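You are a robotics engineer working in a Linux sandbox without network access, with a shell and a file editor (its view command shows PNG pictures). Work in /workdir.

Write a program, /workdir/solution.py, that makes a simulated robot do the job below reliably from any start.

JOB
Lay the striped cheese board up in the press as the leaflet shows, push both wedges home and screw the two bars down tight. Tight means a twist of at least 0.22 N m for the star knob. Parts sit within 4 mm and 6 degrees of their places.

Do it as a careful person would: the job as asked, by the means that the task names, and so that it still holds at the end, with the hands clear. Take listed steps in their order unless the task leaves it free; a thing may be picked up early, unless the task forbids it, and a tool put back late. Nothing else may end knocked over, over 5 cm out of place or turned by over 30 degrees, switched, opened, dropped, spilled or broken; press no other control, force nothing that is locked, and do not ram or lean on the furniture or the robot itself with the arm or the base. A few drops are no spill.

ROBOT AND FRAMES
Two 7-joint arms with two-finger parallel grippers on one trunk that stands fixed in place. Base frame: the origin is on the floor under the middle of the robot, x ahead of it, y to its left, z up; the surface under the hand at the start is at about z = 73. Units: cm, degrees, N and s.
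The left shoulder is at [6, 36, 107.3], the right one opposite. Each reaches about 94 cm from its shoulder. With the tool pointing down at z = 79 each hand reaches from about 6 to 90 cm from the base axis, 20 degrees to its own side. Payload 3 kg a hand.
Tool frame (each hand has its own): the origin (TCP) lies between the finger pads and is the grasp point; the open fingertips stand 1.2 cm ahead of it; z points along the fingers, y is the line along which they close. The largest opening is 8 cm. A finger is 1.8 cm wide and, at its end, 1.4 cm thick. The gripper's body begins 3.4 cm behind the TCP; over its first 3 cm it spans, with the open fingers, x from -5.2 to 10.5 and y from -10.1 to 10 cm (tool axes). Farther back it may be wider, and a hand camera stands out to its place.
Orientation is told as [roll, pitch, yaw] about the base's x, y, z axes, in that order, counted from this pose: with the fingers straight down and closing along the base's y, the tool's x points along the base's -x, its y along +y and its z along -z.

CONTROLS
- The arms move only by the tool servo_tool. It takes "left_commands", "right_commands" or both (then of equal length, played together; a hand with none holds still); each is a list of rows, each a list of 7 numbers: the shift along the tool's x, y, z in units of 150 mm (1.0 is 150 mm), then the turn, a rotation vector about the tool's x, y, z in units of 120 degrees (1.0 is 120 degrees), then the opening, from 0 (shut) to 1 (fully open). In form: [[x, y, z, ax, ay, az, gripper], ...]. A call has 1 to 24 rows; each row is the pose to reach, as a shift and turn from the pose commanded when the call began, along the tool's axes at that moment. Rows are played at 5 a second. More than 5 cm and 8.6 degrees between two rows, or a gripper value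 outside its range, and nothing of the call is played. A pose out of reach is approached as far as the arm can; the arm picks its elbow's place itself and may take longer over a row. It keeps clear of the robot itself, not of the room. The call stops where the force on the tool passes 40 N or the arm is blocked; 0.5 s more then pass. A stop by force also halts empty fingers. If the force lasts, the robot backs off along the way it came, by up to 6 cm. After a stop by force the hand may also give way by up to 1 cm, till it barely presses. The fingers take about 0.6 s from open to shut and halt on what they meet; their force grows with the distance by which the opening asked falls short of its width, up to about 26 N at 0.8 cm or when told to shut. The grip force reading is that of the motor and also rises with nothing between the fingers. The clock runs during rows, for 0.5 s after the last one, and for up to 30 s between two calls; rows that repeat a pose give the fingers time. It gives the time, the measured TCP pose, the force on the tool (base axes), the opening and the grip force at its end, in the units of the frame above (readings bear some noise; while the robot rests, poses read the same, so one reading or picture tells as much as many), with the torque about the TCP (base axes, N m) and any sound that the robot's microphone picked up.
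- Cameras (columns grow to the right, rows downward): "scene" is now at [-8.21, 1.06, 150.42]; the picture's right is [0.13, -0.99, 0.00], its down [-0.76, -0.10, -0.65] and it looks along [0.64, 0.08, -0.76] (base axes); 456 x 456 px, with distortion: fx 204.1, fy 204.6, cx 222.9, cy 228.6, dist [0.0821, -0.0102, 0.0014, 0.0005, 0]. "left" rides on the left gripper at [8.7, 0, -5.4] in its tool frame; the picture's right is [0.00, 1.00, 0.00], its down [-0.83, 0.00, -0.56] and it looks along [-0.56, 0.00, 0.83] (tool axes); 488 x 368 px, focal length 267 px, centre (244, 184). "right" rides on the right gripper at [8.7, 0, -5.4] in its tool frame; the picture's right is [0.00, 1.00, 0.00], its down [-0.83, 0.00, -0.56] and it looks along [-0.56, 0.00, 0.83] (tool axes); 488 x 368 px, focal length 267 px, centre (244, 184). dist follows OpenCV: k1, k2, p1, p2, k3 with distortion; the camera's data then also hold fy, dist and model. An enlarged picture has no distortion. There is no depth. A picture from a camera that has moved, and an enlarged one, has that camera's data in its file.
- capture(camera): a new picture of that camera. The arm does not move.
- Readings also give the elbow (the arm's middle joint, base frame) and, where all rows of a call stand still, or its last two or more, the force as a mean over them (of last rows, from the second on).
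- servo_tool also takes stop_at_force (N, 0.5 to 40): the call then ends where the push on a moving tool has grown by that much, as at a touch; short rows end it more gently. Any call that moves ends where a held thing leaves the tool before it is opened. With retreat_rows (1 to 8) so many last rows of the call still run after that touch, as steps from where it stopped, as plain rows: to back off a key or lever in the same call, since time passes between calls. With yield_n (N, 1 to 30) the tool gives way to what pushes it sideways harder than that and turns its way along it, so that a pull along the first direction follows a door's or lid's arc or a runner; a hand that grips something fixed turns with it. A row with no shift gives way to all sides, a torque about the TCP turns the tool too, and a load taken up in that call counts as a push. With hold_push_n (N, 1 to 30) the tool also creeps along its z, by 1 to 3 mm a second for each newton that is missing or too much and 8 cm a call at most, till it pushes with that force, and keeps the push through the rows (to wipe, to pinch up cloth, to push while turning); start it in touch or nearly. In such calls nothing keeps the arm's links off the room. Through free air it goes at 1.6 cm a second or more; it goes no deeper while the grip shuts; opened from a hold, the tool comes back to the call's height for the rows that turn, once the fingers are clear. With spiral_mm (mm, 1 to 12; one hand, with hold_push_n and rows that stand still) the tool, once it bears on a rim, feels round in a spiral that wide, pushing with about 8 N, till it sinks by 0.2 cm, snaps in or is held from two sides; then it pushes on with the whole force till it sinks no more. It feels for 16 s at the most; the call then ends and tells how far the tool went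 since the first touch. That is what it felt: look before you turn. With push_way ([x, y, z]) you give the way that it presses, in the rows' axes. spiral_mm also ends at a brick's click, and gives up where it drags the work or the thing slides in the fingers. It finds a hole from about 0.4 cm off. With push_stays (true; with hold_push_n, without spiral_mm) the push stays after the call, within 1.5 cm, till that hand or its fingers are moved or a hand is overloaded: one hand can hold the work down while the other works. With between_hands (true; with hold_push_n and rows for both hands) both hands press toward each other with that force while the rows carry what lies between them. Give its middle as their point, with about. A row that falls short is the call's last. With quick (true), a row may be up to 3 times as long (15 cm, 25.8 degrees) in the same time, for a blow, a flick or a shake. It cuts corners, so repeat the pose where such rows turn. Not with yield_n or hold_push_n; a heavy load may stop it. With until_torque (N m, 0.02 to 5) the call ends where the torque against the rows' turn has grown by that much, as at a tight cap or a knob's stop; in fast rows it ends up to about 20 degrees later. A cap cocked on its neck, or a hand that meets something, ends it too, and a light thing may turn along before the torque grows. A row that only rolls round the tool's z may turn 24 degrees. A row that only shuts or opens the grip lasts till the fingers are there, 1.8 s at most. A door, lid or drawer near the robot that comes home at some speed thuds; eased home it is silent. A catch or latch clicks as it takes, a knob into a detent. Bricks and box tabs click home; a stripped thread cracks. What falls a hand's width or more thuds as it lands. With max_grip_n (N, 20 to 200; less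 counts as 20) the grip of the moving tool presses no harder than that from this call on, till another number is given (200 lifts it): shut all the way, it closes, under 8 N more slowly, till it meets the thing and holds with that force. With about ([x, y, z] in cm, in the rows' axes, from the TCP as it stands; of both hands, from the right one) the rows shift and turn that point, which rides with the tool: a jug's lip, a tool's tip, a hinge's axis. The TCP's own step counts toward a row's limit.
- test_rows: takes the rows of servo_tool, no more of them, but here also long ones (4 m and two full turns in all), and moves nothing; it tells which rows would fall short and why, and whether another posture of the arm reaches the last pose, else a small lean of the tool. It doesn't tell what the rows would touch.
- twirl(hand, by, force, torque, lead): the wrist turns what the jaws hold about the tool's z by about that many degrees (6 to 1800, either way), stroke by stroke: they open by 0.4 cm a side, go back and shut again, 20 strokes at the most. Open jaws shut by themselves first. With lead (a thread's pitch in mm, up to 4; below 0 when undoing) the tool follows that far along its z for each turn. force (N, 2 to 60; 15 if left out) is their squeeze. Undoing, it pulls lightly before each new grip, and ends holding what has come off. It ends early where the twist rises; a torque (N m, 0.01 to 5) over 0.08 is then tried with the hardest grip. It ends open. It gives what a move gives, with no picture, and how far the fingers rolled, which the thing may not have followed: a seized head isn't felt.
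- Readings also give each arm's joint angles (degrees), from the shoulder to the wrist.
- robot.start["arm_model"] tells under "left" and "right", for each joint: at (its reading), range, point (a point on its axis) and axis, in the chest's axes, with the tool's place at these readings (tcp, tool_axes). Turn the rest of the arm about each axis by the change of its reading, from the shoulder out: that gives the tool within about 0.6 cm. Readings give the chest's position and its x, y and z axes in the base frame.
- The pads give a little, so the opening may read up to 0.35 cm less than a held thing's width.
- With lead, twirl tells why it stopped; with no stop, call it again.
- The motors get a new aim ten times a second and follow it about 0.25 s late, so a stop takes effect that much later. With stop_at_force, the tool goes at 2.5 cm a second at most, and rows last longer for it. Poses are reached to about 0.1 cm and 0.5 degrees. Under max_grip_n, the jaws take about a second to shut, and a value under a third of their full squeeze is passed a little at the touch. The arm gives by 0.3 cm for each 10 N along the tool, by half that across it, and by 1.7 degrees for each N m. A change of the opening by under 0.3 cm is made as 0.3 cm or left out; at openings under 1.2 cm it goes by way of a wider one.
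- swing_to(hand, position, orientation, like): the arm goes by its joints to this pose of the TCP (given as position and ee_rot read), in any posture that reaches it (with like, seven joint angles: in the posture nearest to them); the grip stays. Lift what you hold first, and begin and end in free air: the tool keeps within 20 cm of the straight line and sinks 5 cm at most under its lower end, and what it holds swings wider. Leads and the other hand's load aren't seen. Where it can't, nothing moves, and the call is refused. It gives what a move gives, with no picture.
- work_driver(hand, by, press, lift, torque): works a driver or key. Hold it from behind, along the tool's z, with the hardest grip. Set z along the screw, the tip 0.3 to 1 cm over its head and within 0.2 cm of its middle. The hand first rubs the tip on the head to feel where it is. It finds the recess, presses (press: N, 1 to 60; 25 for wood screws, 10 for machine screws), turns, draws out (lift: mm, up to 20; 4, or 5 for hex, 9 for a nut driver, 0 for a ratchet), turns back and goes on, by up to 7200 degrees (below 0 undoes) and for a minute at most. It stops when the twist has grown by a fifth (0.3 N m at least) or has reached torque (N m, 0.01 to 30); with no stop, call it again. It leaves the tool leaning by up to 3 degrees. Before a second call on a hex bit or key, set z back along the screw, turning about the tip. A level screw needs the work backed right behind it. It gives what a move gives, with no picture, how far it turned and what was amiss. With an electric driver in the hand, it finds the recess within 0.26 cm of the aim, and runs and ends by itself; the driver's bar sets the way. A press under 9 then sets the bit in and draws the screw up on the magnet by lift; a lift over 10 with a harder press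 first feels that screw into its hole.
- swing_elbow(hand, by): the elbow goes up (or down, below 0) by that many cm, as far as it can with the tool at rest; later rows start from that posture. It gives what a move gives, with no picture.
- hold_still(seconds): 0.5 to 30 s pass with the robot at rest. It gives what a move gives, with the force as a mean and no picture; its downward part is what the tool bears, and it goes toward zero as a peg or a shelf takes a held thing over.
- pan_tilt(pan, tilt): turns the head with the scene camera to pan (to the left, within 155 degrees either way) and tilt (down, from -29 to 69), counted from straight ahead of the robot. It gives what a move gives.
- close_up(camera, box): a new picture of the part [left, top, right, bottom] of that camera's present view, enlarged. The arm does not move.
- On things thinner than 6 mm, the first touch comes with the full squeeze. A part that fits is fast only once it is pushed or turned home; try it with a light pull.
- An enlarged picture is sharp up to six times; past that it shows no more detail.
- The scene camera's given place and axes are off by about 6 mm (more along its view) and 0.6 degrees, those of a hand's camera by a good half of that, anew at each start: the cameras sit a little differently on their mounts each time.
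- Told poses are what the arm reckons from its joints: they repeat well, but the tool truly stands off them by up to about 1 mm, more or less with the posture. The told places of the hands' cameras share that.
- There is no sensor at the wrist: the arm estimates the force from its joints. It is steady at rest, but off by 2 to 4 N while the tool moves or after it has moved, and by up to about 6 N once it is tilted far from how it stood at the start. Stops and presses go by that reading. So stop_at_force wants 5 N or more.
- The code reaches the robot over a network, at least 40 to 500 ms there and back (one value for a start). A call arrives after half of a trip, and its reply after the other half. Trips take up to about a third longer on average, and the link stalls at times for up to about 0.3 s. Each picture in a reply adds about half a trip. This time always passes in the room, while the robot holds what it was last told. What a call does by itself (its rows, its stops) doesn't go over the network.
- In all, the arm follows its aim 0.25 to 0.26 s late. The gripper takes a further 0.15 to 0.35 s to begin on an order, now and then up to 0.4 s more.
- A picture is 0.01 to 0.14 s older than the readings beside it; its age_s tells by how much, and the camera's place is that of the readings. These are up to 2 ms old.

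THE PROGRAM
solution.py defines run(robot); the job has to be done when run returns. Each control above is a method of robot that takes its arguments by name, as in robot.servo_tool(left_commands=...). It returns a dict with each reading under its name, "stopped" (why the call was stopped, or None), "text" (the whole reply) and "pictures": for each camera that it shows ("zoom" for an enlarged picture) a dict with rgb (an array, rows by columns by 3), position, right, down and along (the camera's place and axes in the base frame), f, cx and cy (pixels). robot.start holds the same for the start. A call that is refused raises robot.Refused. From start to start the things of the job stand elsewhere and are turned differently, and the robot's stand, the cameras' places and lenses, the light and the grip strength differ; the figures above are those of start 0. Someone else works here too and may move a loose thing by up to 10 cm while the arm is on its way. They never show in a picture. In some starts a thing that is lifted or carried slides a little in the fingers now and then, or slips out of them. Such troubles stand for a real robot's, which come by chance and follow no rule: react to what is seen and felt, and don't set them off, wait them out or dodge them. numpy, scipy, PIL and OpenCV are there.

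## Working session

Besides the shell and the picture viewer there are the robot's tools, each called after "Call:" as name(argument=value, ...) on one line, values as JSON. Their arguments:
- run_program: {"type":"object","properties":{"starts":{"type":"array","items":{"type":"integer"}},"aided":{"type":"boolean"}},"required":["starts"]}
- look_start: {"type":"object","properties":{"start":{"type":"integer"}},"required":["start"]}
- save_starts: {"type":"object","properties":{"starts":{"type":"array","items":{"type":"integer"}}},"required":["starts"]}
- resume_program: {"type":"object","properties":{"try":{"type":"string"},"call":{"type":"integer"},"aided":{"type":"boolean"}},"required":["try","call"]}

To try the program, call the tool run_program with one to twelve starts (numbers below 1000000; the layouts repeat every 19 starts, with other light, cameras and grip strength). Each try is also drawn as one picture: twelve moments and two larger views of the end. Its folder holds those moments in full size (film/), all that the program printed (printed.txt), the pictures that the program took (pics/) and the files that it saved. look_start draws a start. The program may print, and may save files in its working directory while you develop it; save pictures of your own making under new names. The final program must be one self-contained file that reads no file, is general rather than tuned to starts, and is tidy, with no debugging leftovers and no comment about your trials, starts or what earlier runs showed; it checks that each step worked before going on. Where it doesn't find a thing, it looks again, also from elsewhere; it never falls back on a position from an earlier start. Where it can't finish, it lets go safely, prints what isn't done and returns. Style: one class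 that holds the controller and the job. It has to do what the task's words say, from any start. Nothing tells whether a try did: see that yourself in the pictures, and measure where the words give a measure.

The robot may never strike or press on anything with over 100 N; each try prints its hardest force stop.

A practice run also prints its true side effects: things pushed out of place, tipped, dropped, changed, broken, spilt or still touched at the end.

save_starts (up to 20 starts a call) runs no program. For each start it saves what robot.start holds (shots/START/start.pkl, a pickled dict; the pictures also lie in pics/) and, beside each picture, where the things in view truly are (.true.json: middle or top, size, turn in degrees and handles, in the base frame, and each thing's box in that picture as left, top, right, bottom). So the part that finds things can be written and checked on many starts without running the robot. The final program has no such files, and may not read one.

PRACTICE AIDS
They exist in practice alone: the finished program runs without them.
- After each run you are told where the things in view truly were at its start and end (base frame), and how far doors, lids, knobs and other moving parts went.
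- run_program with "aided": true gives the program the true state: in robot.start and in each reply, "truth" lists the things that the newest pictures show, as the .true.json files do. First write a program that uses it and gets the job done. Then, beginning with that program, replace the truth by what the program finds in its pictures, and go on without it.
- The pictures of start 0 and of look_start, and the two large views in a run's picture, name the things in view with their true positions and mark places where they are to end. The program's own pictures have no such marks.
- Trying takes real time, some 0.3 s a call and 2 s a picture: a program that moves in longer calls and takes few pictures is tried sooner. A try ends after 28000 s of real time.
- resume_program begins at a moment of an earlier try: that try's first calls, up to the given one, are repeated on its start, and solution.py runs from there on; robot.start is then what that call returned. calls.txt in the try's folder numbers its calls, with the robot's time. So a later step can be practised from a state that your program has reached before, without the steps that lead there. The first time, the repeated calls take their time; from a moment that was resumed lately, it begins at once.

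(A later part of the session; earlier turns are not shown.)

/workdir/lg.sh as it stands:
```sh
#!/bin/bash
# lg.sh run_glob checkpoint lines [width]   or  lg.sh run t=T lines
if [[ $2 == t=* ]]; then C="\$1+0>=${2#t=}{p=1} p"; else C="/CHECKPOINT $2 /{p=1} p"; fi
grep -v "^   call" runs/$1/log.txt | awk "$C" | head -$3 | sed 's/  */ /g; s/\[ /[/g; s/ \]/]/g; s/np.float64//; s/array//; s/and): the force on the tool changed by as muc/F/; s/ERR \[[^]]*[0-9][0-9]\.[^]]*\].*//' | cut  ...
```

Call:
run_program(starts=[0,15,1,3,4,5,7,8], aided=true)

```text
start 0: the program ran to its end; ended at 2268 s after 1016 calls; force stops 0; side effects: none; picture: runs/024_start0/film.png
truly, at the start (base frame, cm): brown hardwood strip middle [68.5, 23.8, 75.3], turned -91.0 degrees; cream hardwood strip middle [68.8, -20.6, 75.3], turned -89.0 degrees; red hardwood strip middle [69.1, 33.0, 75.3], turned -90.0 degrees; cream hardwood strip middle [45.5, 40.1, 74.7], turned -164.0 degrees; orange hardwood strip middle [68.8, -11.4, 75.3], turned -89.0 degrees; brown hardwood strip middle [69.1, -25.2, 75.3], turned -90.0 degrees; orange hardwood strip middle [68.5, 42.2, 75.3], turned -91.0 degrees; cream hardwood strip middle [43.4, -17.0, 74.1], turned -179.0 degrees; red hardwood strip middle [69.1, -29.8, 75.3], turned -90.0 degrees; cream hardwood strip middle [68.5, 46.8, 75.3], turned -91.0 degrees; brown hardwood strip middle [68.8, 37.6, 75.3], turned -89.0 degrees; oak wedge middle [87.6, -32.1, 76.5], turned -4.0 degrees; oak wedge middle [84.3, -39.8, 76.2], turned 40.0 degrees; clamping bar middle [53.0, 36.2, 75.4], turned -90.0 degrees; clamping bar middle [49.2, -23.3, 75.4], turned -93.0 degrees; star knob middle [87.6, 50.2, 75.3], turned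 -138.0 degrees
truly, at the end (base frame, cm): brown hardwood strip middle [66.1, -0.8, 78.0], turned -91.0 degrees; cream hardwood strip middle [66.2, 11.8, 78.0], turned -91.0 degrees; red hardwood strip middle [66.2, 13.2, 78.0], turned -91.0 degrees; cream hardwood strip middle [66.1, 3.8, 78.0], turned -91.0 degrees; orange hardwood strip middle [66.2, 5.6, 78.0], turned -91.0 degrees; brown hardwood strip middle [66.1, 7.8, 78.0], turned -91.0 degrees; orange hardwood strip middle [66.1, 10.0, 78.0], turned -91.0 degrees; cream hardwood strip middle [66.2, 1.0, 78.0], turned 89.0 degrees; red hardwood strip middle [66.1, 2.4, 78.0], turned -91.0 degrees; cream hardwood strip middle [66.3, 14.6, 78.0], turned -91.0 degrees; brown hardwood strip middle [66.3, 16.4, 78.0], turned -91.0 degrees; oak wedge middle [69.4, -3.5, 79.2], turned -90.0 degrees; oak wedge middle [62.8, -3.5, 79.2], turned -90.0 degrees; clamping bar middle [58.0, 6.3, 80.3], turned -90.0 degrees; clamping bar middle [74.4, 6.2, 80.3], turned -91.0 degrees; star knob middle [58.1, 18.5, 82.6], turned -35.0 degrees

start 15: the program ran to its end; ended at 2630 s after 1115 calls; force stops 0; side effects: none; picture: runs/024_start15/film.png
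truly, at the start (base frame, cm): brown hardwood strip middle [68.5, 18.8, 75.3], turned -91.0 degrees; cream hardwood strip middle [68.8, -25.6, 75.3], turned -89.0 degrees; red hardwood strip middle [69.1, 28.0, 75.3], turned -90.0 degrees; cream hardwood strip middle [44.5, 28.4, 74.7], turned -159.0 degrees; orange hardwood strip middle [68.8, -16.4, 75.3], turned -89.0 degrees; brown hardwood strip middle [69.1, -30.2, 75.3], turned -90.0 degrees; orange hardwood strip middle [68.5, 37.2, 75.3], turned -91.0 degrees; cream hardwood strip middle [68.8, -21.0, 75.3], turned -89.0 degrees; red hardwood strip middle [69.1, -34.8, 75.3], turned -90.0 degrees; cream hardwood strip middle [68.5, 41.8, 75.3], turned -91.0 degrees; brown hardwood strip middle [68.8, 32.6, 75.3], turned -89.0 degrees; oak wedge middle [89.7, -30.6, 76.5], turned -99.0 degrees; oak wedge middle [84.4, -41.8, 76.5], turned -140.0 degrees; clamping bar middle [44.0, 0.6, 74.3], turned 95.0 degrees; clamping bar middle [53.0, -28.8, 75.4], turned -90.0 degrees; star knob middle [94.0, 32.9, 75.3], turned -147.0 degrees
truly, at the end (base frame, cm): brown hardwood strip middle [66.2, -5.8, 78.0], turned -90.0 degrees; cream hardwood strip middle [66.2, 6.8, 78.0], turned -90.0 degrees; red hardwood strip middle [66.1, 8.2, 78.0], turned -90.0 degrees; cream hardwood strip middle [66.3, -4.0, 78.0], turned 90.0 degrees; orange hardwood strip middle [66.2, 0.6, 78.0], turned -90.0 degrees; brown hardwood strip middle [66.2, 2.8, 78.0], turned -90.0 degrees; orange hardwood strip middle [66.1, 5.0, 78.0], turned -90.0 degrees; cream hardwood strip middle [66.2, 9.6, 78.0], turned -90.0 degrees; red hardwood strip middle [66.2, -2.6, 78.0], turned 90.0 degrees; cream hardwood strip middle [66.3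, -1.2, 78.0], turned 90.0 degrees; brown hardwood strip middle [66.1, 11.4, 78.0], turned -90.0 degrees; oak wedge middle [69.5, -8.4, 79.2], turned -90.0 degrees; oak wedge middle [62.9, -8.5, 79.2], turned -88.0 degrees; clamping bar middle [58.1, 1.3, 80.3], turned 90.0 degrees; clamping bar middle [74.4, 1.4, 80.3], turned -90.0 degrees; star knob middle [57.9, 13.5, 82.6], turned 27.0 degrees
Trying again: the cream is not where it was

start 1: the program ran to its end; ended at 2541 s after 1234 calls; force stops 0; side effects: none; picture: runs/024_start1/film.png
truly, at the start (base frame, cm): brown hardwood strip middle [68.5, 23.8, 75.3], turned -91.0 degrees; cream hardwood strip middle [68.8, -20.6, 75.3], turned -89.0 degrees; red hardwood strip middle [69.1, 33.0, 75.3], turned -90.0 degrees; cream hardwood strip middle [68.5, 28.4, 75.3], turned -91.0 degrees; orange hardwood strip middle [68.8, -11.4, 75.3], turned -89.0 degrees; brown hardwood strip middle [69.1, -25.2, 75.3], turned -90.0 degrees; orange hardwood strip middle [68.5, 42.2, 75.3], turned -91.0 degrees; cream hardwood strip middle [68.8, -16.0, 75.3], turned -89.0 degrees; red hardwood strip middle [69.1, -29.8, 75.3], turned -90.0 degrees; cream hardwood strip middle [44.8, 39.2, 74.9], turned 140.0 degrees; brown hardwood strip middle [68.8, 37.6, 75.3], turned -89.0 degrees; oak wedge middle [94.4, -26.0, 76.5], turned 87.0 degrees; oak wedge middle [84.7, -30.9, 76.5], turned -138.0 degrees; clamping bar middle [46.4, 13.9, 75.1], turned 72.0 degrees; clamping bar middle [53.1, -34.9, 75.4], turned 173.0 degrees; star knob middle [92.5, 43.4, 75.3], turned 87.0 degrees
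truly, at the end (base frame, cm): brown hardwood strip middle [66.2, -1.0, 78.0], turned -90.0 degrees; cream hardwood strip middle [66.1, 3.6, 78.0], turned -90.0 degrees; red hardwood strip middle [66.1, 13.0, 78.0], turned 90.0 degrees; cream hardwood strip middle [66.1, 14.4, 78.0], turned -90.0 degrees; orange hardwood strip middle [66.2, 5.4, 78.0], turned -90.0 degrees; brown hardwood strip middle [66.0, 16.2, 78.0], turned -90.0 degrees; orange hardwood strip middle [66.0, 9.8, 78.0], turned -90.0 degrees; cream hardwood strip middle [66.0, 11.6, 78.0], turned -90.0 degrees; red hardwood strip middle [66.2, 2.2, 78.0], turned -90.0 degrees; cream hardwood strip middle [66.1, 0.8, 78.0], turned -90.0 degrees; brown hardwood strip middle [66.1, 7.6, 78.0], turned -90.0 degrees; oak wedge middle [62.8, -3.7, 79.2], turned -90.0 degrees; oak wedge middle [69.4, -3.6, 79.2], turned -90.0 degrees; clamping bar middle [57.9, 6.0, 80.3], turned 90.0 degrees; clamping bar middle [74.3, 6.1, 80.3], turned -90.0 degrees; star knob middle [57.9, 18.3, 82.6], turned -179.0 degrees
Trying again: the red is not where it was
Trying again: stopped in row 6 (left hand): the held thing left the tool; the commanded pose is now the measured one
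Trying again: stopped in row 8 (left hand): the held thing left the tool; the commanded pose is now the measured one
Trying again: the wedge is not where it was
Trying again: stopped in row 7 (right hand): the held thing left the tool; the commanded pose is now the measured one
Trying again: the wedge slipped out

start 3: the program ran to its end; ended at 2547 s after 1004 calls; force stops 0; side effects: none; picture: runs/024_start3/film.png
truly, at the start (base frame, cm): brown hardwood strip middle [68.5, 18.8, 75.3], turned -91.0 degrees; cream hardwood strip middle [44.2, -16.6, 74.1], turned -4.0 degrees; red hardwood strip middle [69.1, 28.0, 75.3], turned -90.0 degrees; cream hardwood strip middle [68.5, 23.4, 75.3], turned -91.0 degrees; orange hardwood strip middle [68.8, -16.4, 75.3], turned -89.0 degrees; brown hardwood strip middle [69.1, -30.2, 75.3], turned -90.0 degrees; orange hardwood strip middle [68.5, 37.2, 75.3], turned -91.0 degrees; cream hardwood strip middle [68.8, -21.0, 75.3], turned -89.0 degrees; red hardwood strip middle [69.1, -34.8, 75.3], turned -90.0 degrees; cream hardwood strip middle [68.5, 41.8, 75.3], turned -91.0 degrees; brown hardwood strip middle [68.8, 32.6, 75.3], turned -89.0 degrees; oak wedge middle [81.1, -25.3, 76.5], turned 112.0 degrees; oak wedge middle [84.0, -38.4, 76.5], turned -79.0 degrees; clamping bar middle [53.0, 31.2, 75.4], turned -90.0 degrees; clamping bar middle [53.0, -28.8, 75.4], turned -90.0 degrees; star knob middle [93.7, 40.3, 75.3], turned -53.0 degrees
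truly, at the end (base frame, cm): brown hardwood strip middle [66.3, -5.9, 78.0], turned -90.0 degrees; cream hardwood strip middle [66.3, -4.1, 78.0], turned -90.0 degrees; red hardwood strip middle [66.2, 8.1, 78.0], turned -90.0 degrees; cream hardwood strip middle [66.2, 9.5, 78.0], turned -90.0 degrees; orange hardwood strip middle [66.2, 0.5, 78.0], turned -90.0 degrees; brown hardwood strip middle [66.3, 2.7, 78.0], turned -90.0 degrees; orange hardwood strip middle [66.4, 4.9, 78.0], turned -90.0 degrees; cream hardwood strip middle [66.3, 6.7, 78.0], turned -90.0 degrees; red hardwood strip middle [66.4, -2.7, 78.0], turned -90.0 degrees; cream hardwood strip middle [66.4, -1.3, 78.0], turned -90.0 degrees; brown hardwood strip middle [66.3, 11.3, 78.0], turned -90.0 degrees; oak wedge middle [63.0, -8.7, 79.2], turned -89.0 degrees; oak wedge middle [69.6, -8.6, 79.2], turned -88.0 degrees; clamping bar middle [58.1, 1.1, 80.3], turned -90.0 degrees; clamping bar middle [74.4, 1.2, 80.3], turned -90.0 degrees; star knob middle [58.1, -11.1, 82.6], turned 12.0 degrees

start 4: the program ran to its end; ended at 2403 s after 1078 calls; force stops 0; side effects: none; picture: runs/024_start4/film.png
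truly, at the start (base frame, cm): brown hardwood strip middle [68.5, 13.8, 75.3], turned -91.0 degrees; cream hardwood strip middle [68.8, -30.6, 75.3], turned -89.0 degrees; red hardwood strip middle [69.1, 23.0, 75.3], turned -90.0 degrees; cream hardwood strip middle [68.5, 18.4, 75.3], turned -91.0 degrees; orange hardwood strip middle [45.7, -23.9, 74.1], turned 4.0 degrees; brown hardwood strip middle [69.1, -35.2, 75.3], turned -90.0 degrees; orange hardwood strip middle [68.5, 32.2, 75.3], turned -91.0 degrees; cream hardwood strip middle [68.8, -26.0, 75.3], turned -89.0 degrees; red hardwood strip middle [78.0, -41.4, 75.3], turned 95.0 degrees; cream hardwood strip middle [68.5, 36.8, 75.3], turned -91.0 degrees; brown hardwood strip middle [68.8, 27.6, 75.3], turned -89.0 degrees; oak wedge middle [81.9, -48.4, 76.5], turned -123.0 degrees; oak wedge middle [92.6, -29.8, 76.5], turned 34.0 degrees; clamping bar middle [51.7, 24.9, 75.4], turned -102.0 degrees; clamping bar middle [53.0, -33.8, 75.4], turned -90.0 degrees; star knob middle [90.6, 29.9, 75.3], turned -96.0 degrees
truly, at the end (base frame, cm): brown hardwood strip middle [66.1, -10.9, 78.0], turned -90.0 degrees; cream hardwood strip middle [66.1, 1.7, 78.0], turned -90.0 degrees; red hardwood strip middle [66.0, 3.1, 78.0], turned 90.0 degrees; cream hardwood strip middle [66.0, 4.5, 78.0], turned 90.0 degrees; orange hardwood strip middle [66.1, -4.5, 78.0], turned -90.0 degrees; brown hardwood strip middle [66.1, -2.3, 78.0], turned -90.0 degrees; orange hardwood strip middle [66.1, -0.1, 78.0], turned -90.0 degrees; cream hardwood strip middle [66.2, -6.3, 78.0], turned -90.0 degrees; red hardwood strip middle [66.2, -7.7, 78.0], turned -90.0 degrees; cream hardwood strip middle [66.2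, -9.1, 78.0], turned -90.0 degrees; brown hardwood strip middle [66.0, 6.3, 78.0], turned 90.0 degrees; oak wedge middle [69.5, -13.5, 79.2], turned -89.0 degrees; oak wedge middle [62.9, -13.6, 79.2], turned -89.0 degrees; clamping bar middle [74.3, -3.8, 80.3], turned -90.0 degrees; clamping bar middle [57.9, -3.8, 80.3], turned -90.0 degrees; star knob middle [57.9, 8.4, 82.6], turned -179.0 degrees
Trying again: the knob is not where it was

start 5: the program ran to its end; ended at 2055 s after 1058 calls; force stops 0; side effects: none; picture: runs/024_start5/film.png
truly, at the start (base frame, cm): brown hardwood strip middle [68.5, 23.8, 75.3], turned -91.0 degrees; cream hardwood strip middle [68.8, -20.6, 75.3], turned -89.0 degrees; red hardwood strip middle [69.1, 33.0, 75.3], turned -90.0 degrees; cream hardwood strip middle [43.1, 36.6, 74.1], turned 169.0 degrees; orange hardwood strip middle [68.8, -11.4, 75.3], turned -89.0 degrees; brown hardwood strip middle [69.1, -25.2, 75.3], turned -90.0 degrees; orange hardwood strip middle [68.5, 42.2, 75.3], turned -91.0 degrees; cream hardwood strip middle [68.8, -16.0, 75.3], turned -89.0 degrees; red hardwood strip middle [69.1, -29.8, 75.3], turned -90.0 degrees; cream hardwood strip middle [72.0, 50.8, 75.3], turned -89.0 degrees; brown hardwood strip middle [68.8, 37.6, 75.3], turned -89.0 degrees; oak wedge middle [93.8, -26.0, 76.5], turned 54.0 degrees; oak wedge middle [85.4, -37.0, 76.5], turned -139.0 degrees; clamping bar middle [53.0, 36.2, 75.4], turned -90.0 degrees; clamping bar middle [53.0, -23.8, 75.4], turned -90.0 degrees; star knob middle [94.4, 32.9, 75.3], turned -26.0 degrees
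truly, at the end (base frame, cm): brown hardwood strip middle [66.2, -0.9, 78.0], turned -90.0 degrees; cream hardwood strip middle [66.3, 3.7, 78.0], turned -90.0 degrees; red hardwood strip middle [66.4, 13.1, 78.0], turned -90.0 degrees; cream hardwood strip middle [66.3, 0.9, 78.0], turned 90.0 degrees; orange hardwood strip middle [66.3, 5.5, 78.0], turned -90.0 degrees; brown hardwood strip middle [66.3, 7.7, 78.0], turned -90.0 degrees; orange hardwood strip middle [66.3, 9.9, 78.0], turned -90.0 degrees; cream hardwood strip middle [66.4, 14.5, 78.0], turned -90.0 degrees; red hardwood strip middle [66.3, 2.3, 78.0], turned -90.0 degrees; cream hardwood strip middle [66.4, 11.7, 78.0], turned -90.0 degrees; brown hardwood strip middle [66.3, 16.3, 78.0], turned -90.0 degrees; oak wedge middle [62.1, -22.6, 75.7], turned 180.0 degrees; oak wedge middle [69.6, -3.6, 79.2], turned -90.0 degrees; clamping bar middle [53.0, 36.2, 75.4], turned -90.0 degrees; clamping bar middle [53.0, -23.8, 75.4], turned -90.0 degrees; star knob middle [94.4, 32.9, 75.3], turned -26.0 degrees
Trying again: the wedge is not where it was
Trying again: the wedge is stuck
Trying again: the wedge is stuck
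Trying again: the wedge is stuck
Trying again: the wedge is stuck
Trying again: the wedge is stuck
Stopped: a wedge will not go to its place. Not in place: {'wedge': 2, 'bar': 2, 'knob': 4}

start 7: the program ran to its end; ended at 2686 s after 1060 calls; force stops 0; side effects: none; picture: runs/024_start7/film.png
truly, at the start (base frame, cm): brown hardwood strip middle [68.5, 23.8, 75.3], turned -91.0 degrees; cream hardwood strip middle [76.5, -22.9, 75.3], turned -90.0 degrees; red hardwood strip middle [69.1, 33.0, 75.3], turned -90.0 degrees; cream hardwood strip middle [68.5, 28.4, 75.3], turned -91.0 degrees; orange hardwood strip middle [68.8, -11.4, 75.3], turned -89.0 degrees; brown hardwood strip middle [74.4, -35.9, 75.3], turned -92.0 degrees; orange hardwood strip middle [68.5, 42.2, 75.3], turned -91.0 degrees; cream hardwood strip middle [68.8, -16.0, 75.3], turned -89.0 degrees; red hardwood strip middle [69.1, -29.8, 75.3], turned -90.0 degrees; cream hardwood strip middle [68.5, 46.8, 75.3], turned -91.0 degrees; brown hardwood strip middle [68.8, 37.6, 75.3], turned -89.0 degrees; oak wedge middle [85.5, -29.8, 76.5], turned -83.0 degrees; oak wedge middle [92.7, -27.0, 76.5], turned -60.0 degrees; clamping bar middle [53.0, 36.2, 75.4], turned -90.0 degrees; clamping bar middle [44.1, -23.5, 75.1], turned -136.0 degrees; star knob middle [90.3, 36.5, 75.3], turned 14.0 degrees
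truly, at the end (base frame, cm): brown hardwood strip middle [66.1, 7.6, 78.0], turned -90.0 degrees; cream hardwood strip middle [66.2, 0.8, 78.0], turned -90.0 degrees; red hardwood strip middle [66.1, 13.0, 78.0], turned -90.0 degrees; cream hardwood strip middle [66.1, 14.4, 78.0], turned -90.0 degrees; orange hardwood strip middle [66.3, 5.4, 78.0], turned -90.0 degrees; brown hardwood strip middle [66.2, -1.0, 78.0], turned 90.0 degrees; orange hardwood strip middle [66.1, 9.8, 78.0], turned -90.0 degrees; cream hardwood strip middle [66.2, 11.6, 78.0], turned -90.0 degrees; red hardwood strip middle [66.3, 2.2, 78.0], turned -90.0 degrees; cream hardwood strip middle [66.3, 3.6, 78.0], turned -90.0 degrees; brown hardwood strip middle [66.2, 16.2, 78.0], turned -90.0 degrees; oak wedge middle [69.5, -3.7, 79.2], turned -89.0 degrees; oak wedge middle [62.9, -3.7, 79.2], turned -89.0 degrees; clamping bar middle [74.4, 6.0, 80.3], turned -90.0 degrees; clamping bar middle [58.0, 5.9, 80.3], turned -90.0 degrees; star knob middle [57.9, 18.2, 82.6], turned -50.0 degrees
Trying again: the knob is not where it was
Trying again: the knob is not where it was
Trying again: the knob is not where it was
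Trying again: the knob is not where it was

start 8: the program ran to its end; ended at 2362 s after 1072 calls; force stops 0; side effects: none; picture: runs/024_start8/film.png
truly, at the start (base frame, cm): brown hardwood strip middle [45.7, 26.4, 74.1], turned -2.0 degrees; cream hardwood strip middle [68.8, -20.6, 75.3], turned -89.0 degrees; red hardwood strip middle [69.1, 33.0, 75.3], turned -90.0 degrees; cream hardwood strip middle [68.5, 28.4, 75.3], turned -91.0 degrees; orange hardwood strip middle [68.8, -11.4, 75.3], turned -89.0 degrees; brown hardwood strip middle [67.1, -29.6, 75.3], turned -87.0 degrees; orange hardwood strip middle [68.5, 42.2, 75.3], turned -91.0 degrees; cream hardwood strip middle [68.8, -16.0, 75.3], turned -89.0 degrees; red hardwood strip middle [44.4, -15.6, 74.1], turned 5.0 degrees; cream hardwood strip middle [68.5, 46.8, 75.3], turned -91.0 degrees; brown hardwood strip middle [68.8, 37.6, 75.3], turned -89.0 degrees; oak wedge middle [83.4, -36.7, 76.5], turned 69.0 degrees; oak wedge middle [84.2, -23.2, 76.5], turned -80.0 degrees; clamping bar middle [53.0, 36.2, 75.4], turned -90.0 degrees; clamping bar middle [53.0, -23.8, 75.4], turned -90.0 degrees; star knob middle [91.2, 43.9, 75.3], turned -86.0 degrees
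truly, at the end (base frame, cm): brown hardwood strip middle [66.1, 7.6, 78.0], turned 90.0 degrees; cream hardwood strip middle [66.0, 11.6, 78.0], turned -90.0 degrees; red hardwood strip middle [66.0, 13.0, 78.0], turned -90.0 degrees; cream hardwood strip middle [66.2, 0.8, 78.0], turned -90.0 degrees; orange hardwood strip middle [66.0, 5.4, 78.0], turned -90.0 degrees; brown hardwood strip middle [66.0, -1.0, 78.0], turned -90.0 degrees; orange hardwood strip middle [66.1, 9.8, 78.0], turned -89.0 degrees; cream hardwood strip middle [66.0, 14.4, 78.0], turned -90.0 degrees; red hardwood strip middle [66.1, 2.2, 78.0], turned -90.0 degrees; cream hardwood strip middle [66.0, 3.6, 78.0], turned -90.0 degrees; brown hardwood strip middle [66.1, 16.2, 78.0], turned -90.0 degrees; oak wedge middle [62.8, -3.7, 79.2], turned -90.0 degrees; oak wedge middle [69.4, -3.7, 79.2], turned -90.0 degrees; clamping bar middle [57.8, 6.1, 80.3], turned -90.0 degrees; clamping bar middle [74.2, 6.2, 80.3], turned -90.0 degrees; star knob middle [74.3, -6.1, 82.6], turned -97.0 degrees
Trying again: stopped in row 3 (left hand): the held thing left the tool; the commanded pose is now the measured one
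Trying again: stopped in row 5 (left hand): the held thing left the tool; the commanded pose is now the measured one
Trying again: the knob slipped out
```

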